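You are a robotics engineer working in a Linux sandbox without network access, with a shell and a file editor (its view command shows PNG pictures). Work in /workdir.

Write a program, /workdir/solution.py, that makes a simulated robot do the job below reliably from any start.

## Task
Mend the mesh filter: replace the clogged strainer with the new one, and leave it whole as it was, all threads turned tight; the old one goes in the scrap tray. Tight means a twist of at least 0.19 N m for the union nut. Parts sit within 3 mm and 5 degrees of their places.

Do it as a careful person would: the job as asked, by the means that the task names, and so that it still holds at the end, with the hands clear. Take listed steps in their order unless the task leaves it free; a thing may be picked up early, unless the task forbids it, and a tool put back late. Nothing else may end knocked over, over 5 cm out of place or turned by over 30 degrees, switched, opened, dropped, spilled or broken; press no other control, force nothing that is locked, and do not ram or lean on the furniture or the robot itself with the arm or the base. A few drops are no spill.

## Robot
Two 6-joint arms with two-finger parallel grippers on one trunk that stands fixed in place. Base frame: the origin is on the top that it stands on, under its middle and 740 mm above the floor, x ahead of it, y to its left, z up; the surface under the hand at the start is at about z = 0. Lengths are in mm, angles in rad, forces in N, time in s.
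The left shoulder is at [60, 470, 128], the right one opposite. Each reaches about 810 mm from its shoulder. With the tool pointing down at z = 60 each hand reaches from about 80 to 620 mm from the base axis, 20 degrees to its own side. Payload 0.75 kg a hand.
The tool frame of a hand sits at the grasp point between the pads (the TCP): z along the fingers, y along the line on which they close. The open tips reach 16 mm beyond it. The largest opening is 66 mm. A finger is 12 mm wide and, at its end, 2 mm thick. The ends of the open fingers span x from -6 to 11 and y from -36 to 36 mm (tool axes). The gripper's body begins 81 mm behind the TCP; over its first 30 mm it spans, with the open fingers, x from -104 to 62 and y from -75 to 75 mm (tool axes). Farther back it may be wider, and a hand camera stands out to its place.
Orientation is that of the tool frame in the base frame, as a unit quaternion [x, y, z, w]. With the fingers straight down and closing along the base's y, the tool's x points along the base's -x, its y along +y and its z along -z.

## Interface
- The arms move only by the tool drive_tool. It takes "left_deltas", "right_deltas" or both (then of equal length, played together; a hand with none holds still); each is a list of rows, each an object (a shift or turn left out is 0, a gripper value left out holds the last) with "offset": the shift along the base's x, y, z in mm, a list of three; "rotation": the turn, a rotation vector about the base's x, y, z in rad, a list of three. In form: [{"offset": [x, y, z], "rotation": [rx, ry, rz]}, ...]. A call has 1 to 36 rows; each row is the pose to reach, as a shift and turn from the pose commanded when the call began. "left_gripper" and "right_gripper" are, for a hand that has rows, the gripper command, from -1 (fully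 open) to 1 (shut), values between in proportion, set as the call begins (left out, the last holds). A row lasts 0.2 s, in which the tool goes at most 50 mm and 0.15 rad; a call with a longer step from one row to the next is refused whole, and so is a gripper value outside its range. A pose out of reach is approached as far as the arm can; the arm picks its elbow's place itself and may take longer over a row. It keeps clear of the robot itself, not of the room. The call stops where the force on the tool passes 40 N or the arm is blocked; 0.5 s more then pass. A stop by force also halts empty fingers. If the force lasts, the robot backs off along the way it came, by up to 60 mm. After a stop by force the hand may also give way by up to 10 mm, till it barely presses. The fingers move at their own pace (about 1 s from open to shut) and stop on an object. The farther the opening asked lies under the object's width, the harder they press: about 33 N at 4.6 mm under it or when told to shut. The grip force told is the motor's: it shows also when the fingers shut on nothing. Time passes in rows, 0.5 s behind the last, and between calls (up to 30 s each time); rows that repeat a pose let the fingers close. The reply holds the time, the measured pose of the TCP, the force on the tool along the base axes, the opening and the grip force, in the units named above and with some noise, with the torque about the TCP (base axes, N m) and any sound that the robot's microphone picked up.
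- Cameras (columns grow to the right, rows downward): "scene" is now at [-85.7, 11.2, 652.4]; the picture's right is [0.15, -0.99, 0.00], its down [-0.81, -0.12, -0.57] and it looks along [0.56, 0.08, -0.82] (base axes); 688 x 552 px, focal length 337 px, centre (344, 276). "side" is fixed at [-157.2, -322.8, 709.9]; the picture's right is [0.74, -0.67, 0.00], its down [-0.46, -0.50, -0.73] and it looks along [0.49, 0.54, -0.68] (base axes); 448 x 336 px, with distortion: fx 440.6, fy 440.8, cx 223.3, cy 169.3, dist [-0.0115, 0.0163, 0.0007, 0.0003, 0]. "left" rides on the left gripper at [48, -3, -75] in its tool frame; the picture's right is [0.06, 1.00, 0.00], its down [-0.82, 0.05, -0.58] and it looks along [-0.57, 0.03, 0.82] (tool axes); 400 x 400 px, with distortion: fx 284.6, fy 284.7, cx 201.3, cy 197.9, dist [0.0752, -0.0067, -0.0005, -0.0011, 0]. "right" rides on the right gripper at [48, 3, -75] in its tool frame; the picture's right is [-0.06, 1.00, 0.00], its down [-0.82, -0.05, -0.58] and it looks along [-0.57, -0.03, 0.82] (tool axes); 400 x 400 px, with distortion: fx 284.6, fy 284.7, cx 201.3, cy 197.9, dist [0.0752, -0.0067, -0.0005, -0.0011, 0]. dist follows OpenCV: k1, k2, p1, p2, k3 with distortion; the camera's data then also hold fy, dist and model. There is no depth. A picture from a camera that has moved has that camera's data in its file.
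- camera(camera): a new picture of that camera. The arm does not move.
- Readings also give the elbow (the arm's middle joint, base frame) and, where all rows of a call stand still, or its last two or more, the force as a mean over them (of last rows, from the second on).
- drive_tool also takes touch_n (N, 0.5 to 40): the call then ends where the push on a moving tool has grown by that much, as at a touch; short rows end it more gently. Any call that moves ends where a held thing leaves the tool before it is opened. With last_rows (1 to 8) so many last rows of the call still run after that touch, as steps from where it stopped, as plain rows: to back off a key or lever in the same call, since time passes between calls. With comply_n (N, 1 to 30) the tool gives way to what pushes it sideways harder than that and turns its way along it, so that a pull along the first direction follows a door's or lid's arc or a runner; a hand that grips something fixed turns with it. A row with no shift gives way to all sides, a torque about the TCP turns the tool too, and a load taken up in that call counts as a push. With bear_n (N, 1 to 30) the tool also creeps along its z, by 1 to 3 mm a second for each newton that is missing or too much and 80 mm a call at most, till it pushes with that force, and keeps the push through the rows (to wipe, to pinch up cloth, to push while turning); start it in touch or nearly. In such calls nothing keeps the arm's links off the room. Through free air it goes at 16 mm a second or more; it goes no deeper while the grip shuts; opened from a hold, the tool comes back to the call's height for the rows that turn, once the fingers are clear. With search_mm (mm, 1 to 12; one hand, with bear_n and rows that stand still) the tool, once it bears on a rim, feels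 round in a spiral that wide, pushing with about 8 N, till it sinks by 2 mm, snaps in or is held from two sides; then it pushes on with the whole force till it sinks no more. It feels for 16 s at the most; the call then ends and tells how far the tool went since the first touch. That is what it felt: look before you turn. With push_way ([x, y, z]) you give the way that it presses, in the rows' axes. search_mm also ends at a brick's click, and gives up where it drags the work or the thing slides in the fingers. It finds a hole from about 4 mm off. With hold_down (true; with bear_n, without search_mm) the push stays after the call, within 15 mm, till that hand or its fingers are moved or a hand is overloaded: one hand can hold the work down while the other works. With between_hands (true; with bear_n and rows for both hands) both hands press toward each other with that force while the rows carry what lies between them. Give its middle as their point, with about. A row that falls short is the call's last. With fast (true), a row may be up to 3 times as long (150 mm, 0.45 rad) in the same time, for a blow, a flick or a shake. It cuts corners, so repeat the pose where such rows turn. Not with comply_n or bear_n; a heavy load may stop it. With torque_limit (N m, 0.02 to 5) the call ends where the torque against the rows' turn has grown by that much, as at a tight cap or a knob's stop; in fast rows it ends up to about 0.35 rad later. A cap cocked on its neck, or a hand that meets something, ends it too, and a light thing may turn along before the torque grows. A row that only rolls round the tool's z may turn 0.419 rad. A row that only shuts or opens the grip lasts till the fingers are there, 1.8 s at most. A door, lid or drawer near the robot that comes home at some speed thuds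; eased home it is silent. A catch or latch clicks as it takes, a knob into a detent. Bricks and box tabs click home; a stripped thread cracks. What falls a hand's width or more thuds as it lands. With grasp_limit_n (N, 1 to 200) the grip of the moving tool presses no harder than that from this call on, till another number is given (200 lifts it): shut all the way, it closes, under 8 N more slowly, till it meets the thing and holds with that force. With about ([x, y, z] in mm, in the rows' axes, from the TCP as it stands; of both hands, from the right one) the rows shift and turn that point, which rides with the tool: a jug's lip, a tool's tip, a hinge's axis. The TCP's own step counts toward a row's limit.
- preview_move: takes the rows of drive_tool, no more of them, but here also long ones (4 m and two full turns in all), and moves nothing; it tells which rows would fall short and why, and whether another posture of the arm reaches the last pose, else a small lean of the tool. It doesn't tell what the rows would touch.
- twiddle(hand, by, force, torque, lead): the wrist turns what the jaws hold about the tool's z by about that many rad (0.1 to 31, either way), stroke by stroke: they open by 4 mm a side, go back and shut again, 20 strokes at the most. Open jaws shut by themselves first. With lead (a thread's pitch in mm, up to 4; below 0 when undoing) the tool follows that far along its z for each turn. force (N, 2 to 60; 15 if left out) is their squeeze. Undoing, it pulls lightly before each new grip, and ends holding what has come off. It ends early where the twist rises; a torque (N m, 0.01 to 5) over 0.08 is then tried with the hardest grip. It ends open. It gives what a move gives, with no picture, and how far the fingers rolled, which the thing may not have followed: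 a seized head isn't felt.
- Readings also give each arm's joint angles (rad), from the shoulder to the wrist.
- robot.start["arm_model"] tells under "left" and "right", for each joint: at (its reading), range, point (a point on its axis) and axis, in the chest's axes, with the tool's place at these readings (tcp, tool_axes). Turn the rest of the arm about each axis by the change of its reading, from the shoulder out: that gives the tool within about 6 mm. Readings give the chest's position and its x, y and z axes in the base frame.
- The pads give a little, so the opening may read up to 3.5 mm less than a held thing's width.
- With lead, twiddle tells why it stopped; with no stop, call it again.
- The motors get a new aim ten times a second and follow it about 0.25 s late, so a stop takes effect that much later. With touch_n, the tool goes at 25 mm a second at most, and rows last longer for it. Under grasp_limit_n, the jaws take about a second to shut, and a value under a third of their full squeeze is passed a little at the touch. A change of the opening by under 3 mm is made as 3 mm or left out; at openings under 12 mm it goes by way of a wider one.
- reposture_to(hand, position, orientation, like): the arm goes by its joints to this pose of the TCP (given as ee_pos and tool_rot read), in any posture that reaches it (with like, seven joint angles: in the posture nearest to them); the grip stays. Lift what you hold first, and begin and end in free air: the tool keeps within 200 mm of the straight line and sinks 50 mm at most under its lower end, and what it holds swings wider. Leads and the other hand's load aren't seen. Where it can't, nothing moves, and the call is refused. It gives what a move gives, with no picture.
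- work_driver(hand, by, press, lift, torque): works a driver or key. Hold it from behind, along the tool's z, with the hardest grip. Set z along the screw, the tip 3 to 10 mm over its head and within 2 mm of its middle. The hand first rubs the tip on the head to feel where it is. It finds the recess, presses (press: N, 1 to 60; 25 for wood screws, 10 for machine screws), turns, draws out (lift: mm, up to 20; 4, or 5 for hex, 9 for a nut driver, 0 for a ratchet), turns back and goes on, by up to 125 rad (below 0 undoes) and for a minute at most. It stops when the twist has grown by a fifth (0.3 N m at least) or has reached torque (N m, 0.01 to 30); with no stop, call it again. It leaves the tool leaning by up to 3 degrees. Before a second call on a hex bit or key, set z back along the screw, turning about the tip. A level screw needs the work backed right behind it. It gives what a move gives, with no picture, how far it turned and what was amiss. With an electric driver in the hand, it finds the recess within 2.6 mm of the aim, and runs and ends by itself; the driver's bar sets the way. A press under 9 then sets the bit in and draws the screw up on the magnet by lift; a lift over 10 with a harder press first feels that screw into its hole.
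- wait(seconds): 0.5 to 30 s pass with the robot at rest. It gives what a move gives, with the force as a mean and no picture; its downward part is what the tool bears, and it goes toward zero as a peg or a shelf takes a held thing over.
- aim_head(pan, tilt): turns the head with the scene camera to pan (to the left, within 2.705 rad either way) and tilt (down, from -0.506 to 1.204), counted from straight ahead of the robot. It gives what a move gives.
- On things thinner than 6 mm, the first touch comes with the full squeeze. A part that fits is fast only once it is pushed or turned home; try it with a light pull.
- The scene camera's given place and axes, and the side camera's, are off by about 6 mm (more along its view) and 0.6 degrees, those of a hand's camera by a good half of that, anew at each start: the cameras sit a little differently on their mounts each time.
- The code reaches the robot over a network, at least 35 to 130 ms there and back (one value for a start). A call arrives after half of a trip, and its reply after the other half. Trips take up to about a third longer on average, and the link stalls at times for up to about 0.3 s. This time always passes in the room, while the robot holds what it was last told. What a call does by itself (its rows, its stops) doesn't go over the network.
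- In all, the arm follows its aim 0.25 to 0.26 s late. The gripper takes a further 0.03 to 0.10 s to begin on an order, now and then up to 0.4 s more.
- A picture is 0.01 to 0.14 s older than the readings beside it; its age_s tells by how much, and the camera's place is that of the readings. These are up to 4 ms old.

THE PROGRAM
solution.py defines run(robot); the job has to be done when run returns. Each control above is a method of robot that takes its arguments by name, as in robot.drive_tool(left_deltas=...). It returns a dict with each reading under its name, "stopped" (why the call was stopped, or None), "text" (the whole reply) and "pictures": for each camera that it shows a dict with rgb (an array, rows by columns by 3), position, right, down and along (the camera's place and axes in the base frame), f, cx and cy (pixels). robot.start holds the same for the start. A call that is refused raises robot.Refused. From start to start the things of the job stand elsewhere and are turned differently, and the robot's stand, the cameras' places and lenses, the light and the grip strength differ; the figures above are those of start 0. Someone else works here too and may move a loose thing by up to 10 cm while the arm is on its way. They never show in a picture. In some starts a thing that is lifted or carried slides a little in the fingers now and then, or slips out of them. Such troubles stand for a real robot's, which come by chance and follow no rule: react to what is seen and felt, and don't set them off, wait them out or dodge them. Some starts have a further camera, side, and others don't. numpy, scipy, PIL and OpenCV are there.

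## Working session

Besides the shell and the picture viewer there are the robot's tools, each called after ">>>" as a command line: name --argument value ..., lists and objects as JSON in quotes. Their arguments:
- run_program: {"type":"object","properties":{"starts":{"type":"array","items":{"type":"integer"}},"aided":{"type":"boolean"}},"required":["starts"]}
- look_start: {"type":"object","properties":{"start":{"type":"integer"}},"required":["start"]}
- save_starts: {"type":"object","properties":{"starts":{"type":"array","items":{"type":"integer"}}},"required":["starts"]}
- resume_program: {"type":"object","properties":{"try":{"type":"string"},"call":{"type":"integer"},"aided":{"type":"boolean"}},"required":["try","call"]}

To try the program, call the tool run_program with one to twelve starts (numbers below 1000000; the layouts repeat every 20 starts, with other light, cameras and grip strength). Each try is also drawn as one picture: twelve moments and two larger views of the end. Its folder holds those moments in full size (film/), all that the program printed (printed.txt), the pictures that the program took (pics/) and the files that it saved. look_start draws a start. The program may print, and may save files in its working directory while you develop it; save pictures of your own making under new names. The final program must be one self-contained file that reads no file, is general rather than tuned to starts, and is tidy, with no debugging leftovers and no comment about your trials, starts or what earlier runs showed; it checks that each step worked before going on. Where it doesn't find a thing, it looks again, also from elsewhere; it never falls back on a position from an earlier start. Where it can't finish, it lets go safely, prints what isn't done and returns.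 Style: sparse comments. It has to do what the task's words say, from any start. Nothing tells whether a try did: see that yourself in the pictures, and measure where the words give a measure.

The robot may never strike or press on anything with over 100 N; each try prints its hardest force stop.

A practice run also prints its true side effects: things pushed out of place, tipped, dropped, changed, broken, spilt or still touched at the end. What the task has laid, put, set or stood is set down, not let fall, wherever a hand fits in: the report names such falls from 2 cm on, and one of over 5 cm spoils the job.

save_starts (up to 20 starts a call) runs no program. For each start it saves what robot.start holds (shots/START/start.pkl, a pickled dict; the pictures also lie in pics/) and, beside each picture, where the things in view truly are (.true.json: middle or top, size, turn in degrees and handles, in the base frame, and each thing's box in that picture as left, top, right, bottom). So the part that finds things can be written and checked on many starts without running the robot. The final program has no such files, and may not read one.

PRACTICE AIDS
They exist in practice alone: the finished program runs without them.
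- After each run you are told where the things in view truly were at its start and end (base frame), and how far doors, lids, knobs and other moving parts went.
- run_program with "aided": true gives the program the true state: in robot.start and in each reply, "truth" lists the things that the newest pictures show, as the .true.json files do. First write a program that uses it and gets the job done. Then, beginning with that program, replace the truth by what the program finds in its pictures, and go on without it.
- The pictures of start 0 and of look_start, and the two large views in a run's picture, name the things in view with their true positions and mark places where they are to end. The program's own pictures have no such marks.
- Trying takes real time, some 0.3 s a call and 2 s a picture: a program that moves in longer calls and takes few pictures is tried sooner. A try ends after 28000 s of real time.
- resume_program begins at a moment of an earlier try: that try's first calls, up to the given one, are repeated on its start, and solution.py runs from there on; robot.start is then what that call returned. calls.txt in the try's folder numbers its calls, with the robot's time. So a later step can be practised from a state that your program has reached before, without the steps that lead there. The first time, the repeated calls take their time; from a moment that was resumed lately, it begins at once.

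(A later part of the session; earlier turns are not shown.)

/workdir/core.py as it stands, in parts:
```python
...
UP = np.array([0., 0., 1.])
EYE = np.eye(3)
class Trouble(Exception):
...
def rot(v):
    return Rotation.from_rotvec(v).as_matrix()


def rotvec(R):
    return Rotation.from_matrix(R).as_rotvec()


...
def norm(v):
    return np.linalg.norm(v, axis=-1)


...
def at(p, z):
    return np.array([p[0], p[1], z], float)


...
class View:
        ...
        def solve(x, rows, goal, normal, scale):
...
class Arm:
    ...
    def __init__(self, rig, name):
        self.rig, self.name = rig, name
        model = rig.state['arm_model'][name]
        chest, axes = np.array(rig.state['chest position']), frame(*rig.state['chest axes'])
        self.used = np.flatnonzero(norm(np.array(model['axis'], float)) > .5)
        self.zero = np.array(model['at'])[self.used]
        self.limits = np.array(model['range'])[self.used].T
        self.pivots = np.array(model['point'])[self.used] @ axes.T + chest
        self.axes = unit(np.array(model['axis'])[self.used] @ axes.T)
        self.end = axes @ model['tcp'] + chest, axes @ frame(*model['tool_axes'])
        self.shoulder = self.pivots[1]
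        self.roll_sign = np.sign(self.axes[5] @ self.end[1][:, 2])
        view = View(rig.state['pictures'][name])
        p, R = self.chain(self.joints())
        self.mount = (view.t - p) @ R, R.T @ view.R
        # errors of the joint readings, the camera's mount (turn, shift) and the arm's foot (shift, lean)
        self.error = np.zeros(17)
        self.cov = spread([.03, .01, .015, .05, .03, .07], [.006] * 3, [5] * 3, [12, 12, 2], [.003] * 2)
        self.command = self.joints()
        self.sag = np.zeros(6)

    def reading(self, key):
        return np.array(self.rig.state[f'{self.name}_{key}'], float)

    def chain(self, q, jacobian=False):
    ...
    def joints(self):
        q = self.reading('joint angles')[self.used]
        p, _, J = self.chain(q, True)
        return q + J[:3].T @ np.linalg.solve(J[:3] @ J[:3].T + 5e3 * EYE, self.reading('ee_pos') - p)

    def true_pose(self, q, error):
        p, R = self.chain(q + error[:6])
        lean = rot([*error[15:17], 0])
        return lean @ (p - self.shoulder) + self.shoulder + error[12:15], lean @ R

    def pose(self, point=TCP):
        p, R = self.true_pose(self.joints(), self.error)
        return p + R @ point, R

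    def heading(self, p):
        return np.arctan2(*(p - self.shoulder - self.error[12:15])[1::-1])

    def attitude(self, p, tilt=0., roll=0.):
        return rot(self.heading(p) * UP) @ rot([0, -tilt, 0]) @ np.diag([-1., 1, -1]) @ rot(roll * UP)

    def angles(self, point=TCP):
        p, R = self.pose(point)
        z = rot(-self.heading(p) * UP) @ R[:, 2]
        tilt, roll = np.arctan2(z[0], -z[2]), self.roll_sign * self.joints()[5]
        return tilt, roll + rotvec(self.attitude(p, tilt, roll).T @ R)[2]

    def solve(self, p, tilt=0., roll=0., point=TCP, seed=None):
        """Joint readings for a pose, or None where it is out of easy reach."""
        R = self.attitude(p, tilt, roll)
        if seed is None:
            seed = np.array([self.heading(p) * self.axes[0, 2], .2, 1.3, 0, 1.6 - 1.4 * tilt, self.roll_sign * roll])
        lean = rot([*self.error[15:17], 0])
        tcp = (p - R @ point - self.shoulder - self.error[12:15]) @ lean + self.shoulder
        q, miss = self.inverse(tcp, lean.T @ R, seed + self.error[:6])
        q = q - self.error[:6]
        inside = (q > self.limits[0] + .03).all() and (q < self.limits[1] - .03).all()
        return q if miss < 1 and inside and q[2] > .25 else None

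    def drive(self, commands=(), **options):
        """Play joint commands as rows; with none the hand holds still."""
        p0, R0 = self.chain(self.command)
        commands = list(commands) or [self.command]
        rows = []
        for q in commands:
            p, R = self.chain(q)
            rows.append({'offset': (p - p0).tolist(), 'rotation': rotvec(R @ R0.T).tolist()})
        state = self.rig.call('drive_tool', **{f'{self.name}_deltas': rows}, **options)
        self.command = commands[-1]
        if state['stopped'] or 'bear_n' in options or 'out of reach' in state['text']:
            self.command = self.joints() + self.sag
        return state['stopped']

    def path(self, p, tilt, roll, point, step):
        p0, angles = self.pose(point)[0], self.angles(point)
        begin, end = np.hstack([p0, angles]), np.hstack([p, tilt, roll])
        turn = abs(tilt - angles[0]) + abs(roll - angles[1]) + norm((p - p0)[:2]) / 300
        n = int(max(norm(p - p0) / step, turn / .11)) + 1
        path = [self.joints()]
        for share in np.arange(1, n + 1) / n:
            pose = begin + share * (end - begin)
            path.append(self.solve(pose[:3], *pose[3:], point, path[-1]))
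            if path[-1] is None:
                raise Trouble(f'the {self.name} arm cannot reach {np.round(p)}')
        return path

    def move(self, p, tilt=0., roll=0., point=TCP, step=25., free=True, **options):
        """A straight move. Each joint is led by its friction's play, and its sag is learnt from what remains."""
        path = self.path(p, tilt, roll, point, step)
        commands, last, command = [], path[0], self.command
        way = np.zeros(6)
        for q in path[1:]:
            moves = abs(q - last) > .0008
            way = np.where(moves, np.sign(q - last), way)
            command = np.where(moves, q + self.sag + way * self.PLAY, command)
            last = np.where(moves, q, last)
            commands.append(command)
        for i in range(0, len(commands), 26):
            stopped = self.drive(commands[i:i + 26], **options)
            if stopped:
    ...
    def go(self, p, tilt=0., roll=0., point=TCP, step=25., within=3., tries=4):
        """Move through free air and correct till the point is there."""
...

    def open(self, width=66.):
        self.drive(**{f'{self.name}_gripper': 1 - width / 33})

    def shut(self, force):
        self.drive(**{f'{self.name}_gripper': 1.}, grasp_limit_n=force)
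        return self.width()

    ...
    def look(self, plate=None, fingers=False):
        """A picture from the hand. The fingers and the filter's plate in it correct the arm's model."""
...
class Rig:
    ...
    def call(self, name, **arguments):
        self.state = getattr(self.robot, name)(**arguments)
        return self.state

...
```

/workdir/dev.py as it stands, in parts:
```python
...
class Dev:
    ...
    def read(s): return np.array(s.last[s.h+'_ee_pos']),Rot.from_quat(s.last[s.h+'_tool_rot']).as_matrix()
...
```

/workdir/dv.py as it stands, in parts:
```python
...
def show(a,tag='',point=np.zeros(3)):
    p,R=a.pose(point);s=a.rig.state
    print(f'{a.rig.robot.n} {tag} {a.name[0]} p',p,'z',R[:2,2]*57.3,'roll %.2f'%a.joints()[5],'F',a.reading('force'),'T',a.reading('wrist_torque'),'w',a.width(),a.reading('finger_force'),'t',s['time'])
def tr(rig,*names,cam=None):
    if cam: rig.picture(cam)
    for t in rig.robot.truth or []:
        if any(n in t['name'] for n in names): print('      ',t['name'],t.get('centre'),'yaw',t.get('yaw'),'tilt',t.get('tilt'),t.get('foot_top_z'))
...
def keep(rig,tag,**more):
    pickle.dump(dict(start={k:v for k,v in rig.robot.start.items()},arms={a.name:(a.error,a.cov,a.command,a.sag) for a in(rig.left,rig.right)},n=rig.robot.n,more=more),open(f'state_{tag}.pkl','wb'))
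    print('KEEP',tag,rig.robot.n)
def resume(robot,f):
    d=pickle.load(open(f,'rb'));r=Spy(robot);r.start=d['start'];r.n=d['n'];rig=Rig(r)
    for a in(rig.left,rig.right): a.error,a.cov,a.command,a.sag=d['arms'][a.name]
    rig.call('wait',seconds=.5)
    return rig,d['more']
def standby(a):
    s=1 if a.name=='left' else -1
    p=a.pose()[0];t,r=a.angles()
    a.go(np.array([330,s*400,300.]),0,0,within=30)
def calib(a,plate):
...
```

```bash
cd /workdir; head -95 runs/012_start10/printed.txt
```

```text
cal (58, np.float64(0.8055555555555556)) (107, np.float64(0.9385964912280702)) [ 3.02  0.94 -3.31]
cal (47, np.float64(0.6527777777777778)) (82, np.float64(0.8723404255319149)) [-1.56 -0.93  0.77]
cal (57, np.float64(0.7916666666666666)) (120, np.float64(0.9302325581395349)) [ 0.14 -0.36  0.78]
cal  (86, np.float64(0.9662921348314607)) [ 0.12 -0.2   0.16]
cal  (98, np.float64(0.9423076923076923)) [ 0.13 -0.14 -0.28]
cal (70, np.float64(0.9459459459459459)) (98, np.float64(0.9514563106796117)) [-2.08  5.27  2.21]
cal (68, np.float64(0.918918918918919)) (73, np.float64(0.8488372093023255)) [-0.79  0.05  0.82]
cal (69, np.float64(0.9324324324324325)) (82, np.float64(0.9647058823529412)) [ 0.81 -0.82 -0.57]
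cal  (109, np.float64(0.9646017699115044)) [-0.45  0.53 -0.1 ]
cal  (85, np.float64(0.9444444444444444)) [ 0.2   0.01 -0.07]
KEEP cal 25
  err [0.87 1.76 0.43] [0.11 0.24] [  5.7   -3.27  -8.49 -12.31   0.5    4.98]
  err [0.77 1.76 0.33] [0.1  0.23] [  5.7   -6.43  -2.51 -12.31   0.5    5.8 ]
  err [ 0.06  0.38 -2.2 ] [-0.18 -0.21] [  5.7   -9.59  -1.63 -12.31   0.5    3.62]
  err [-0.74  0.4  -2.5 ] [-0.38 -0.2 ] [  5.7  -12.41  -1.93 -12.31  -0.28   5.65]
  err [-0.25  0.14  0.89] [-0.32  0.43] [  6.36 -11.11  -4.24 -15.55  -3.32   4.29]
  err [ 0.32 -0.89  1.04] [0.11 0.05] [  7.    -8.78  -6.04 -14.88  -2.77   5.14]
  err [-1.07 -0.14  1.04] [-0.07  0.08] [  6.47  -6.81  -7.22 -15.99  -3.28   5.38]
  err [ 0.02 -0.47  0.53] [ 0.17 -0.08] [  6.03  -5.58  -8.23 -14.07  -3.18   5.38]
  err [ 0.14  1.62 -1.32] [0.05 0.3 ] [  5.03  -2.26 -18.68 -14.45   5.06   3.27]
  err [ 0.34 -0.68  3.45] [-0.06 -0.02] [  5.03  -3.1  -10.28 -14.89  -3.01   3.45]
  err [1.33 0.6  0.47] [0.13 0.27] [  6.08  -3.94  -7.89 -14.89  -1.45   3.45]
  err [-0.59 -1.78 -2.22] [-0.22 -0.63] [  5.98  -4.51 -11.41 -14.89  -4.17   0.01]
  err [ 0.08  0.74 -0.65] [-0.16 -0.06] [  5.23  -8.7   -5.42 -15.24  -0.58   3.53]
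  err [ 0.97  0.02 -0.35] [-0.07  0.03] [  5.23 -10.19  -3.66 -16.03  -0.96   3.53]
  err [ 0.89 -0.37 -0.04] [-0.05  0.12] [  6.86  -9.93  -4.16 -17.19  -0.96   4.4 ]
  err [-0.24  0.03  0.74] [ 0.35 -0.08] [  5.17  -9.93  -4.69 -13.68  -0.43   3.47]
  err [ 0.76 -0.04  1.43] [0.35 0.04] [  5.19  -6.99 -10.04 -11.88   1.59   2.22]
  err [-0.84  1.08 -0.82] [-0.18  0.35] [  5.19  -6.3  -12.81 -15.44   1.59   5.52]
  err [-0.26 -1.04  0.11] [ 0.04 -0.25] [  5.19  -5.41 -14.07 -13.69  -0.04   5.82]
  err [0.56 1.26 0.58] [0.19 0.41] [  5.19  -4.93 -13.71 -14.22   3.84   5.82]
  err [0.07 1.56 1.4 ] [0.02 0.27] [  5.75  -1.92 -15.05 -12.43   2.74   3.68]
  err [ 0.44  1.24 -1.61] [0.03 0.16] [  5.75  -3.71 -15.32 -13.05   6.37   5.74]
  err [-1.77 -2.02 -0.38] [-0.23 -0.68] [  5.75  -3.03 -15.32 -11.25   0.31   2.4 ]
  err [-0.55  0.76  0.4 ] [-0.13  0.22] [  5.67  -2.97 -14.66 -13.7    0.74   4.48]
61  r p [330.07 -50.31 109.63] z [0.2  0.15] roll 0.93 F [-5.9 -8.1 -3. ] T [ 0.2  -0.16 -0.02] w 65.9 0.0 t 93.2
(21, np.float64(0.8076923076923077))
66  r p [329.84 -49.85  88.29] z [-0.13 -0.07] roll 0.93 F [-0.5  0.  -4.1] T [-0.13  0.01  0.02] w 65.9 0.1 t 97.0
67 84 r p [330.76 -49.94  85.39] z [0.3  0.09] roll 0.93 F [2.7 3.2 4. ] T [-0.16  0.21  0.  ] w 65.9 0.1 t 98.2
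68 81 r p [330.67 -49.35  83.23] z [0.24 0.48] roll 0.93 F [0.7 2.6 3.8] T [-0.28  0.08  0.03] w 65.9 0.0 t 99.4
69 78 r p [331.18 -49.77  80.23] z [0.38 0.45] roll 0.93 F [1.4 1.9 4.3] T [-0.15  0.2  -0.02] w 65.9 0.1 t 100.6
70 75 r p [330.46 -49.66  76.91] z [0.15 0.25] roll 0.93 F [ 0.  -1.7  5.5] T [-0.18  0.12 -0.01] w 65.9 0.0 t 101.8
71 72 r p [330.9  -48.45  77.04] z [0.44 0.71] roll 0.93 F [ 4.6  6.1 10. ] T [ 0.02 -0.03 -0.03] w 65.9 0.0 t 103.0
72 shut r p [331.06 -49.97  77.12] z [0.41 0.42] roll 0.93 F [ 2.7  1.3 10.3] T [-0.37  0.12 -0.08] w 57.0 17.9 t 104.5
73 turned r p [330.58 -49.15  78.13] z [-1.22 -0.45] roll -1.08 F [-6.5 -9.  -3.4] T [ 0.41 -0.42 -0.06] w 57.0 18.6 t 108.9
76 back r p [330.56 -49.56  77.01] z [0.2  0.32] roll 0.93 F [-3.3 -4.3  2.6] T [ 0.14 -0.14  0.04] w 65.9 0.1 t 115.2
77 shut r p [330.67 -49.84  76.99] z [0.26 0.22] roll 0.93 F [-4.4 -6.7  0.3] T [ 0.17 -0.2   0.05] w 57.3 18.7 t 116.4
78 turned r p [330.7  -49.34  78.26] z [-1.01 -0.15] roll -1.08 F [-5.8 -8.2 -4.3] T [ 0.35 -0.45 -0.06] w 57.0 19.2 t 120.8
81 back r p [330.36 -48.37  78.24] z [0.33 0.51] roll 0.93 F [0.6 3.6 3.1] T [-0.23  0.17  0.02] w 65.9 0.0 t 127.2
       filter bowl [331.0, -50.0, 103.0] yaw -87.0 tilt 0 [50.0, 156.0]
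       union nut [330.0, -50.0, 58.0] yaw 139.0 tilt 0 [49.0, 67.0]
83 shut r p [330.66 -49.86  78.2 ] z [0.26 0.22] roll 0.93 F [ 0.4 -0.3  4.1] T [0.04 0.04 0.01] w 57.0 17.6 t 128.5
84 turned r p [330.57 -49.26  79.55] z [-1.17 -0.38] roll -1.08 F [ -6.  -10.2  -3.3] T [ 0.48 -0.41 -0.04] w 57.0 17.7 t 132.9
87 back r p [330.75 -50.36  77.58] z [0.42 0.08] roll 0.93 F [2.3 4.3 3.4] T [-0.15  0.21 -0.02] w 65.9 0.1 t 139.3
88 shut r p [330.56 -49.84  77.48] z [0.55 0.16] roll 0.93 F [-4.4 -5.2  0.2] T [ 0.   -0.25  0.02] w 56.6 18.4 t 140.5
89 turned r p [330.57 -49.63  78.51] z [-1.04 -0.61] roll -1.08 F [-5.7 -7.6 -4.8] T [ 0.49 -0.4  -0.05] w 56.6 18.1 t 144.8
92 back r p [330.15 -49.53  80.58] z [0.07 0.08] roll 0.93 F [ 4.7  7.4 -2.2] T [ 0.01 -0.03 -0.02] w 65.9 0.0 t 151.0
93 shut r p [329.94 -49.94  80.58] z [ 0.13 -0.  ] roll 0.93 F [ 5.6  8.2 -0.5] T [-0.13  0.2  -0.06] w 56.0 17.9 t 152.2
   # 94 drive_tool stopped in row 14 (right hand): the held thing left the tool; the commanded pose is now the measured one
94 turned r p [330.8  -50.22  88.1 ] z [-0.68  0.11] roll -0.48 F [ 0.8  0.7 -1.6] T [-0.12  0.11 -0.01] w 45.1 18.9 t 155.6
97 back r p [329.7  -49.85  78.01] z [ 0.15 -0.65] roll 0.93 F [4.1 6.9 0.2] T [-0.14  0.09 -0.02] w 65.9 0.1 t 161.1
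       filter bowl [330.0, -50.0, 103.0] yaw -87.0 tilt 0 [50.0, 156.0]
       union nut [330.0, -50.0, 60.0] yaw 77.0 tilt 0 [51.0, 69.0]
99 shut r p [329.91 -49.74  78.01] z [ 0.24 -0.53] roll 0.94 F [5.2 9.  0.3] T [-0.02  0.27  0.01] w 56.3 18.3 t 162.4
100 turned r p [330.55 -50.06  78.57] z [ 0.08 -0.1 ] roll -1.07 F [3.7 7.2 0.2] T [-0.02 -0.15 -0.03] w 56.3 18.2 t 166.8
103 back r p [329.81 -50.44  79.63] z [ 0.33 -0.4 ] roll 0.93 F [-1.2 -1.6 -2.2] T [-0.2   0.12 -0.01] w 65.9 0.0 t 173.3
104 shut r p [330.84 -49.65  81.74] z [ 0.44 -0.2 ] roll 0.93 F [-1.  -1.8  0.5] T [0.1  0.04 0.  ] w 56.0 18.1 t 174.7
105 turned r p [330.27 -49.05  82.4 ] z [0.01 0.28] roll -1.08 F [4.1 8.5 0.1] T [ 0.15 -0.33 -0.03] w 56.0 18.7 t 179.1
108 back r p [329.71 -49.85  77.12] z [ 0.06 -0.52] roll 0.93 F [ 7.1 11.1 -0.5] T [-0.08  0.16 -0.01] w 65.9 0.0 t 185.3
109 shut r p [329.91 -49.75  77.13] z [ 0.22 -0.37] roll 0.93 F [6.3 8.6 0. ] T [-0.1   0.22 -0.05] w 56.6 18.4 t 186.6
110 turned r p [330.76 -50.15  77.78] z [0.18 0.04] roll -1.06 F [3.6 7.6 0.8] T [-0.14 -0.04 -0.01] w 56.6 18.3 t 191.0
113 back r p [329.82 -49.55  78.34] z [ 0.25 -0.32] roll 0.93 F [1.9 0.9 3.7] T [-0.16  0.18  0.  ] w 65.9 0.1 t 197.4
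       filter bowl [330.0, -51.0, 103.0] yaw -88.0 tilt 0 [50.0, 156.0]
       union nut [330.0, -50.0, 62.0] yaw 61.0 tilt 0 [53.0, 71.0]
115 shut r p [330.11 -49.85  77.62] z [ 0.21 -0.4 ] roll 0.93 F [-3.2 -6.5  4.2] T [ 0.17 -0.22 -0.03] w 57.0 19.0 t 198.7
116 turned r p [330.57 -50.04  78.19] z [-0.01  0.12] roll -1.07 F [ 6.5 12.2  0.3] T [-0.1  -0.05 -0.07] w 57.0 17.8 t 203.1
119 back r p [329.62 -49.93  78.02] z [ 0.09 -0.47] roll 0.94 F [0.8 2.6 3.5] T [-0.26  0.07  0.  ] w 65.9 0.0 t 209.4
120 shut r p [330.01 -49.75  77.63] z [ 0.21 -0.39] roll 0.94 F [0.7 0.7 5.4] T [-0.2  0.   0. ] w 57.3 18.4 t 210.6
121 turned r p [331.08 -50.34  78.29] z [-0.05  0.17] roll -1.07 F [6.2 9.1 0.9] T [-0.18  0.07 -0.04] w 57.0 17.9 t 215.0
124 back r p [329.91 -50.04  77.62] z [ 0.13 -0.52] roll 0.94 F [-0.7 -1.3  2.2] T [-0.01 -0.03  0.  ] w 65.9 0.0 t 221.5
125 shut r p [329.9  -49.96  77.23] z [ 0.15 -0.49] roll 0.93 F [2.  2.9 7.4] T [-0.24  0.26 -0.03] w 57.3 18.7 t 222.7
126 turned r p [330.36 -50.35  77.48] z [0.06 0.05] roll -1.07 F [ 4.6  7.1 -1.4] T [-0.19  0.02  0.02] w 57.3 18.9 t 227.1
129 back r p [329.72 -50.03  78.02] z [ 0.09 -0.48] roll 0.93 F [0.3 1.1 3.8] T [-0.26  0.05  0.02] w 65.9 0.1 t 233.4
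       filter bowl [330.0, -50.0, 103.0] yaw -88.0 tilt 0 [50.0, 156.0]
       union nut [330.0, -50.0, 63.0] yaw 43.0 tilt 0 [54.0, 72.0]
KEEP loose 130
       filter bowl [330.0, -50.0, 103.0] yaw -88.0 tilt 0 [50.0, 156.0]
       light guard sleeve [330.0, -50.0, 105.0] yaw 49.0 tilt 0 [72.0, 138.0]
       union nut [330.0, -50.0, 63.0] yaw 43.0 tilt 0 [54.0, 72.0]
```

```bash
cd /workdir; cat > solution.py <<'E'
import sys; sys.path.insert(0,'/workdir')
from dv import *
def run(robot):
    rig,m=resume(robot,'/workdir/runs/012_start10/state_cal.pkl');F=m['F'];a=rig.right
    rng=np.random.default_rng(0);log=[]
    P=at(F,120)+[-120,-100,0]
    a.go(at(P,230));a.go(P)
    for mode in 'ABCDE':
        E=[];W=[]
        for k in range(14):
            p=P+rng.normal(size=3)*[1.5,1.5,1.5]
            q0=a.joints();q=a.solve(p,seed=q0);way=np.sign(q-q0)*(abs(q-q0)>.0008);c0=a.command
            c=np.where(way!=0,q+a.sag+way*a.PLAY,c0)
            if mode=='A': rows=[c]
            if mode=='B': rows=[c0+(c-c0)*s for s in np.linspace(0,1,5)[1:]]
            if mode=='C': rows=[c0+(c-c0)*s for s in np.linspace(0,1,13)[1:]]
            if mode=='D':
                c=q+a.sag;rows=[c+a.PLAY*s*(-1)**i for i,s in enumerate(np.linspace(2.5,0,12))];way=1+0*way
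            if mode=='E':
                up=a.solve(p+[0,0,12],seed=q0);way=np.sign(q-up)*(abs(q-up)>.002)
                c=q+a.sag+way*a.PLAY;cu=up+a.sag-way*a.PLAY
                rows=[(c0+cu)/2,cu,cu]+[cu+(c-cu)*s for s in np.linspace(0,1,7)[1:]];way=1+0*way
            a.drive(rows);h=a.pose()[0];q1=a.joints()
            a.sag=a.sag+.3*abs(way)*(q-q1)
            rig.call('wait',seconds=1.);h2=a.pose()[0]
            E.append(h-p);W.append(h2-h);log.append((mode,q0,c0,c,q,q1,a.joints()))
        E=np.array(E)[3:];print(mode,'err mean',E.mean(0),'sd',E.std(0),'creep',np.sqrt((np.array(W)**2).mean(0)),a.sag*1000)
    for j in (0,1,2,4):
        out=[]
        for s in [1]*12+[-1]*20:
            c=a.command.copy();c[j]+=s*.002;a.drive([c]);out.append((a.command-a.joints())[j]*1000)
        print(j,np.array(out).round(1))
    pickle.dump(log,open('log.pkl','wb'))
E
```

```text
(no output)
```

>>> resume_program --try "012_start10" --call 25 --aided true

```text
start 10: the program ran to its end; ended at 426 s after 271 calls; force stops 0; side effects: none; picture: runs/013_start10/film.png
truly, at the start (base frame, mm): new strainer middle [405.0, -282.0, 31.0], turned 105.0 degrees; swirl plug middle [330.0, -50.0, 117.0], turned -90.0 degrees; filter bowl middle [330.0, -50.0, 103.0], turned -90.0 degrees; light guard sleeve middle [330.0, -50.0, 99.0], turned -90.0 degrees; union nut middle [330.0, -50.0, 57.0], turned -90.0 degrees; sieve scrap top [367.0, 175.0, 4.0], turned -93.0 degrees; scrap tray middle [367.0, 175.0, 15.0], turned -93.0 degrees; filter leaflet middle [584.0, -58.0, 133.0], turned -100.0 degrees
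truly, at the end (base frame, mm): new strainer middle [405.0, -282.0, 31.0], turned 105.0 degrees; swirl plug middle [330.0, -50.0, 117.0], turned -90.0 degrees; filter bowl middle [330.0, -50.0, 103.0], turned -90.0 degrees; light guard sleeve middle [330.0, -50.0, 99.0], turned -90.0 degrees; union nut middle [330.0, -50.0, 57.0], turned -90.0 degrees; sieve scrap top [367.0, 175.0, 4.0], turned -93.0 degrees; filter leaflet middle [584.0, -58.0, 133.0], turned -100.0 degrees; scrap tray middle [367.0, 175.0, 15.0], turned -93.0 degrees
A err mean [-0.07 -0.34  0.12] sd [0.7  0.75 0.96] creep [0.15 0.24 0.35] [  8.47   5.1   -8.34 -13.09  -5.83  14.61]
B err mean [-0.01  0.15  0.31] sd [0.55 1.17 1.13] creep [0.34 0.31 0.3 ] [  6.97   3.99  -4.54 -14.16  -8.15  12.32]
C err mean [-0.05  0.13 -0.13] sd [0.82 0.71 0.96] creep [0.18 0.23 0.47] [  6.59   4.77  -7.02 -13.83  -3.68  13.05]
D err mean [0.03 0.01 0.07] sd [0.28 0.45 0.37] creep [0.16 0.26 0.16] [  7.4    4.53  -6.98 -13.44  -7.12  12.96]
E err mean [ 0.14  0.12 -0.06] sd [0.42 0.3  0.34] creep [0.1  0.18 0.53] [  8.25   3.03  -5.33 -14.69  -2.45  13.19]
0 [10.6 12.5 10.9 12.8 11.6 13.4 12.2 14.3 13.3 12.4 15.  12.6 10.6  8.6 10.6  9.6  7.8  9.1  8.8  7.5  7.5  9.7  7.7  5.9  8.   6.3  7.1  6.2  4.3  5.6  6.5  7. ]
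1 [10.5 12.3 14.3 16.2 18.  15.6 15.5 17.  18.7 11.  12.9 14.9 12.7 10.7  8.5  7.   5.1  3.   0.8 -1.2 -3.5 -4.7 -6.8 -3.3 -4.8 -6.8 -7.6 -5.5 -7.1 -7.2 -9.1 -7.4]
2 [ -3.1  -1.9  -0.8  -5.4  -3.9  -2.   -1.1  -1.4  -2.9  -1.1  -2.9  -5.5  -7.5  -9.6 -11.4 -13.7 -15.4 -12.5 -12.3 -11.5 -12.9 -12.6 -12.  -12.3 -11.5 -13.1 -10.9 -12.6 -10.9 -12.4 -10.9 -11.9]
4 [ -6.4  -4.5  -2.3   0.1  -2.4  -0.5   1.4   3.3   5.3  -5.3  -3.5  -1.4  -3.4  -5.7  -8.4 -10.3 -12.2 -13.1 -15.   -5.3  -7.2  -9.1 -11.  -13.7 -13.6 -15.2 -12.5  -8.8 -10.8 -12.7  -8.  -10. ]
```

```bash
cd /workdir; python3 - <<'E'
s=open('core.py').read()
a=s.index("    def drive(self, commands=()");b=s.index("    def open(self")
s=s[:a]+'''    def drive(self, commands=(), **options):
        """Play joint commands as rows; with none the hand holds still."""
        p0, R0 = self.chain(self.command)
        commands = list(commands) or [self.command]
        rows = []
        for q in commands:
            p, R = self.chain(q)
            rows.append({'offset': (p - p0).tolist(), 'rotation': rotvec(R @ R0.T).tolist()})
        state = self.rig.call('drive_tool', **{f'{self.name}_deltas': rows}, **options)
        self.command = commands[-1]
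        if state['stopped'] or 'bear_n' in options or 'out of reach' in state['text']:
            self.plan = self.joints()
            self.command = self.plan + self.sag
        return state['stopped']

    def move(self, p, tilt=0., roll=0., point=TCP, step=25., **options):
        """A straight move from the pose last aimed at; each joint is led by the play of its friction."""
        p0, R0 = self.true_pose(self.plan, self.error)
        p0 = p0 + R0 @ point
        begin, end = np.hstack([p0, self.angles(p0, R0, self.plan)]), np.hstack([p, tilt, roll])
        turn = abs(tilt - begin[3]) + abs(roll - begin[4]) + norm((p - p0)[:2]) / 300
        n = int(max(norm(p - p0) / step, turn / .12)) + 1
        commands, q = [], self.plan
        for share in np.arange(1, n + 1) / n:
            pose, last = begin + share * (end - begin), q
            q = self.solve(pose[:3], *pose[3:], point, last)
            if q is None:
                raise Trouble(f'the {self.name} arm cannot reach {np.round(p)}')
            lead = np.clip((q - last) * n / .004, -1, 1) * self.PLAY
            if not commands:
                jump = q + self.sag + lead - self.command - (q - last)
                commands += [self.command + jump / 2] * bool(abs(jump).max() > .012)
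            commands.append(q + self.sag + lead)
        self.plan = q
        for i in range(0, len(commands), 24):
            stopped = self.drive(commands[i:i + 24], **options)
            if stopped:
                return stopped

    def go(self, p, tilt=0., roll=0., point=TCP, step=25.):
        """Move through free air, and learn the joints' sag from what is left."""
        stopped = self.move(p, tilt, roll, point, step)
        if stopped:
            raise Trouble(f'the {self.name} arm was stopped: {stopped}')
        self.sag = np.clip(self.sag + .5 * (self.plan - self.joints()), -.04, .04)

    def settle(self):
        """Shake the friction out with a dying swing, in free air."""
        for _ in range(3):
            centre = self.plan + self.sag
            self.drive([centre + self.PLAY * size * (-1) ** i for i, size in enumerate(np.linspace(2.3, 0, 10))])
            miss = self.plan - self.joints()
            self.sag = np.clip(self.sag + .8 * miss, -.04, .04)
            if abs(miss).max() < .004:
                break

    def lower(self, p, hover, tilt=0., roll=0., point=TCP, within=.5, run=14., **options):
        """Come straight down onto p. The way is rehearsed down to `hover` mm over it, and the aim corrected."""
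        side = rot(self.heading(p) * UP)[:, 1]
        aim = np.array(p, float)
        for _ in range(4):
            self.move(aim + (hover + run) * UP + 3 * side, tilt, roll, point, 12)
            self.move(aim + hover * UP, tilt, roll, point, 3)
            miss = p + hover * UP - self.pose(point)[0]
            print('      rehearse',miss)
            aim += .8 * np.clip(miss, -6, 6)
            if norm(miss * (1, 1, .5)) < within:
                break
        return aim

    def swing(self, p, tilt):
        """Go by the joints, as is needed where the wrist passes its straight position."""
        self.plan = self.solve(p, tilt)
        if self.plan is None:
            raise Trouble(f'the {self.name} arm cannot reach {np.round(p)}')
        self.command = self.plan + self.sag
        position, R = self.chain(self.command)
        like = np.zeros(len(self.reading('joint angles')))
        like[self.used] = self.command
        self.rig.call('reposture_to', hand=self.name, position=position.tolist(),
                      orientation=Rotation.from_matrix(R).as_quat().tolist(), like=like.tolist())

'''+s[b:]
a=s.index("    def angles(self");b=s.index("    def solve(self, p")
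s=s[:a]+'''    def angles(self, p, R, q):
        z = rot(-self.heading(p) * UP) @ R[:, 2]
        tilt, roll = np.arctan2(z[0], -z[2]), self.roll_sign * q[5]
        return tilt, roll + rotvec(self.attitude(p, tilt, roll).T @ R)[2]

'''+s[b:]
s=s.replace("self.command = self.joints()\n        self.sag","self.command = self.plan = self.joints()\n        self.sag")
s=s.replace("1.6 - 1.4 * tilt","1.6 - 1.5 * tilt")
open('core.py','w').write(s)
s=open('dv.py').read()
s=s.replace("(a.error,a.cov,a.command,a.sag)","(a.error,a.cov,a.command,a.sag,a.plan)").replace("a.error,a.cov,a.command,a.sag=d['arms'][a.name]","a.error,a.cov,a.command,a.sag,a.plan=(list(d['arms'][a.name])+[d['arms'][a.name][2]-d['arms'][a.name][3]])[:5]")
s=s.replace("    p=a.pose()[0];t,r=a.angles()\n","").replace(",within=30","")
open('dv.py','w').write(s)
E
cat > solution.py <<'E'
import sys; sys.path.insert(0,'/workdir')
from dv import *
TIP=np.array([3.8,0,15.5])
def run(robot):
    rig,m=resume(robot,'/workdir/runs/012_start10/state_loose.pkl');F=m['F'];a=R=rig.right;L=rig.left;plate=(F,EYE)
    a.go(at(F,180),0,1,TIP,step=15);a.go(at(F,180),0,0,TIP);a.open(24);a.settle();show(a,'',TIP);a.look(plate)
    L.swing(np.array([170,130,190.]),1.57);show(L,'swung');print(L.joints(),L.plan)
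    aim=a.lower(at(F,145),3,point=TIP);a.move(aim,point=TIP,step=3);show(a,'',TIP);a.look()
    a.shut(30);show(a,'shut',TIP);a.look();tr(rig,'bowl','nut')
    a.move(aim+[0,0,20],point=TIP,step=4);show(a,'',TIP)
    a.move(aim+[0,0,95],point=TIP,step=8);show(a,'',TIP);a.look();tr(rig,'bowl','nut','plug')
    H=np.array([200,-50,0.])
    a.go(at(H,255),0.15,point=TIP,step=15);a.look()
    d=rot(L.heading(H)*UP)[:,0]
    for z,back in((130,50),(190,50),(240,40)):
        L.go(at(H,z)-d*back,1.57);show(L);L.look()
    tr(rig,'bowl','nut','sleeve')
    L.go(np.array([170,130,190.]),1.57)
    P=np.array([230,-230,0.])
    a.go(at(P,240),0.15,point=TIP,step=15);a.go(at(P,115),0,point=TIP,step=15);a.settle();show(a,'',TIP);a.look()
    for z in (100,96,93):
        a.move(at(P,z),point=TIP,step=3);show(a,z,TIP)
    a.look();tr(rig,'bowl','nut','sleeve')
    a.open(24);a.look();tr(rig,'bowl','nut','sleeve')
    a.go(at(P,150),point=TIP,step=8);a.look();tr(rig,'bowl','nut','sleeve')
    keep(rig,'parked',F=F,P=P)
    a.go(at(F,160),point=TIP);a.open(30);a.settle();a.look(plate)
    aim=a.lower(at(F,116.5),3,point=TIP);a.move(aim,point=TIP,step=3);show(a,'',TIP)
    a.shut(60);show(a,'shut',TIP);a.look()
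    a.move(aim+[0,0,40],point=TIP,step=4);show(a,'',TIP);a.look()
    a.go(at(H,215),point=TIP);a.settle();a.look();show(a,'',TIP);tr(rig,'plug','clog')
    G=np.array([3.8,0,5.])
    L.go(at(H,178)-d*60,1.57,point=G);L.settle();L.look();tr(rig,'plug','clog')
    L.go(at(H,178),1.57,point=G,step=10);show(L,'',G);L.look()
    keep(rig,'hand',F=F,P=P)
    L.shut(60);show(L,'shut',G);show(a,'',TIP);L.look();a.look()
    for z in (225,235,245,255,265,280):
        a.move(at(H,z),point=TIP,step=3);show(a,z,TIP);show(L,'',G)
    L.look();a.look();tr(rig,'plug','clog')
    keep(rig,'apart',F=F,P=P)
E
```

```text
(no output)
```

>>> resume_program --try "012_start10" --call 130 --aided true

```text
start 10: the program ran to its end; ended at 347 s after 81 calls; force stops 0; side effects: sieve old is still touched; sieve swirl is still touched; picture: runs/014_start10/film.png
truly, at the start (base frame, mm): new strainer middle [405.0, -282.0, 31.0], turned 105.0 degrees; swirl plug middle [330.0, -50.0, 117.0], turned -90.0 degrees; filter bowl middle [330.0, -50.0, 103.0], turned -90.0 degrees; light guard sleeve middle [330.0, -50.0, 99.0], turned -90.0 degrees; union nut middle [330.0, -50.0, 57.0], turned -90.0 degrees; sieve scrap top [367.0, 175.0, 4.0], turned -93.0 degrees; scrap tray middle [367.0, 175.0, 15.0], turned -93.0 degrees; filter leaflet middle [584.0, -58.0, 133.0], turned -100.0 degrees
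truly, at the end (base frame, mm): new strainer middle [405.0, -282.0, 31.0], turned 105.0 degrees; swirl plug middle [199.0, -52.0, 275.0], turned -76.0 degrees; filter bowl middle [231.0, -229.0, 53.0], turned -91.0 degrees; light guard sleeve middle [231.0, -229.0, 51.0], turned 44.0 degrees; union nut middle [231.0, -229.0, 9.0], turned 40.0 degrees; clogged strainer middle [200.0, -51.0, 179.0], turned -76.0 degrees; sieve scrap top [367.0, 175.0, 4.0], turned -93.0 degrees; scrap tray middle [367.0, 175.0, 15.0], turned -93.0 degrees; filter leaflet middle [584.0, -58.0, 133.0], turned -100.0 degrees
07 F [ -7.6 -12.3  -5.5] T [ 0.24 -0.07 -0.02] w 12.5 33.0 t 319.4
193  r p [200.86 -49.67 216.31] z [0.16 0.25] roll -0.07 F [ 0.7 -1.4 -2.1] T [0.12 0.04 0.03] w 12.5 33.3 t 324.2
       swirl plug [200.0, -50.0, 212.0] yaw -76.0 tilt 0 [200.0, 225.0]
       clogged strainer [200.0, -50.0, 176.0] yaw -76.0 tilt 1 [145.0, 208.0]
       swirl plug [200.0, -50.0, 213.0] yaw -76.0 tilt 0 [200.0, 226.0]
       clogged strainer [200.0, -50.0, 177.0] yaw -76.0 tilt 2 [146.0, 209.0]
199  l p [201.09 -49.92 177.54] z [ 15.14 -55.26] roll 0.01 F [-1.3  6.7  1.3] T [-0.21 -0.14 -0.02] w 65.9 0.0 t 336.0
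KEEP hand 200
201 shut l p [201.21 -50.63 176.92] z [ 15.13 -55.27] roll 0.01 F [-1.6  4.8  1.9] T [-0.08 -0.04 -0.02] w 24.6 32.7 t 337.5
201  r p [200.9  -49.66 216.9 ] z [0.27 0.28] roll -0.07 F [ 0.5 -1.1 -1.2] T [0.12 0.02 0.01] w 12.5 32.8 t 337.5
204 225 r p [200.32 -50.45 220.07] z [-0.06 -0.65] roll -0.07 F [ -4.4 -13.1 -10.8] T [ 0.2  -0.1   0.02] w 12.5 33.0 t 339.5
204  l p [200.72 -52.18 179.67] z [ 15.04 -55.29] roll 0.01 F [-1.5  3.6  3.3] T [ 0.22  0.05 -0.02] w 24.6 32.9 t 339.5
205 235 r p [200.41 -50.58 234.07] z [ 0.06 -0.29] roll -0.07 F [ -4.5 -12.1  -6.4] T [ 0.18 -0.11  0.02] w 12.5 33.0 t 340.8
205  l p [200.73 -52.18 179.56] z [ 15.04 -55.29] roll 0.01 F [-1.   1.9  2. ] T [-0.26 -0.11 -0.02] w 24.6 33.0 t 340.8
206 245 r p [200.13 -50.51 244.06] z [-0.05 -0.29] roll -0.07 F [ -4.4 -12.3  -7.3] T [ 0.22 -0.14 -0.03] w 12.5 33.0 t 342.2
206  l p [200.82 -52.17 179.36] z [ 15.05 -55.29] roll 0.01 F [0.4 2.3 2.4] T [-0.2  -0.11 -0.02] w 24.6 33.3 t 342.2
207 255 r p [200.7  -50.05 254.32] z [-0.01 -0.23] roll -0.07 F [ -4.7 -13.3  -7.4] T [ 0.19 -0.08 -0.02] w 12.5 33.1 t 343.6
207  l p [200.82 -52.16 179.16] z [ 15.05 -55.29] roll 0.01 F [-1.2  1.9  2.6] T [-0.2  -0.05 -0.03] w 24.6 33.1 t 343.6
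208 265 r p [200.24 -50.92 263.92] z [-0.03 -0.24] roll -0.07 F [ -3.7 -13.3  -8.6] T [ 0.24 -0.14 -0.01] w 12.5 33.5 t 345.0
208  l p [201.02 -51.97 178.95] z [ 15.08 -55.28] roll 0.01 F [-0.3  0.9  1.4] T [-0.18 -0.08 -0.04] w 24.6 32.9 t 345.0
209 280 r p [200.17 -50.98 279.06] z [-0.01 -0.18] roll -0.07 F [ -5.3 -13.7  -9.3] T [ 0.21 -0.13 -0.04] w 12.5 33.2 t 346.8
209  l p [201.02 -51.98 178.65] z [ 15.08 -55.28] roll 0.01 F [-0.9  2.3  2.4] T [-0.11 -0.07 -0.03] w 24.6 33.7 t 346.8
       swirl plug [199.0, -52.0, 275.0] yaw -76.0 tilt 1 [262.0, 288.0]
       clogged strainer [200.0, -51.0, 179.0] yaw -76.0 tilt 1 [147.0, 210.0]
KEEP apart 211
```

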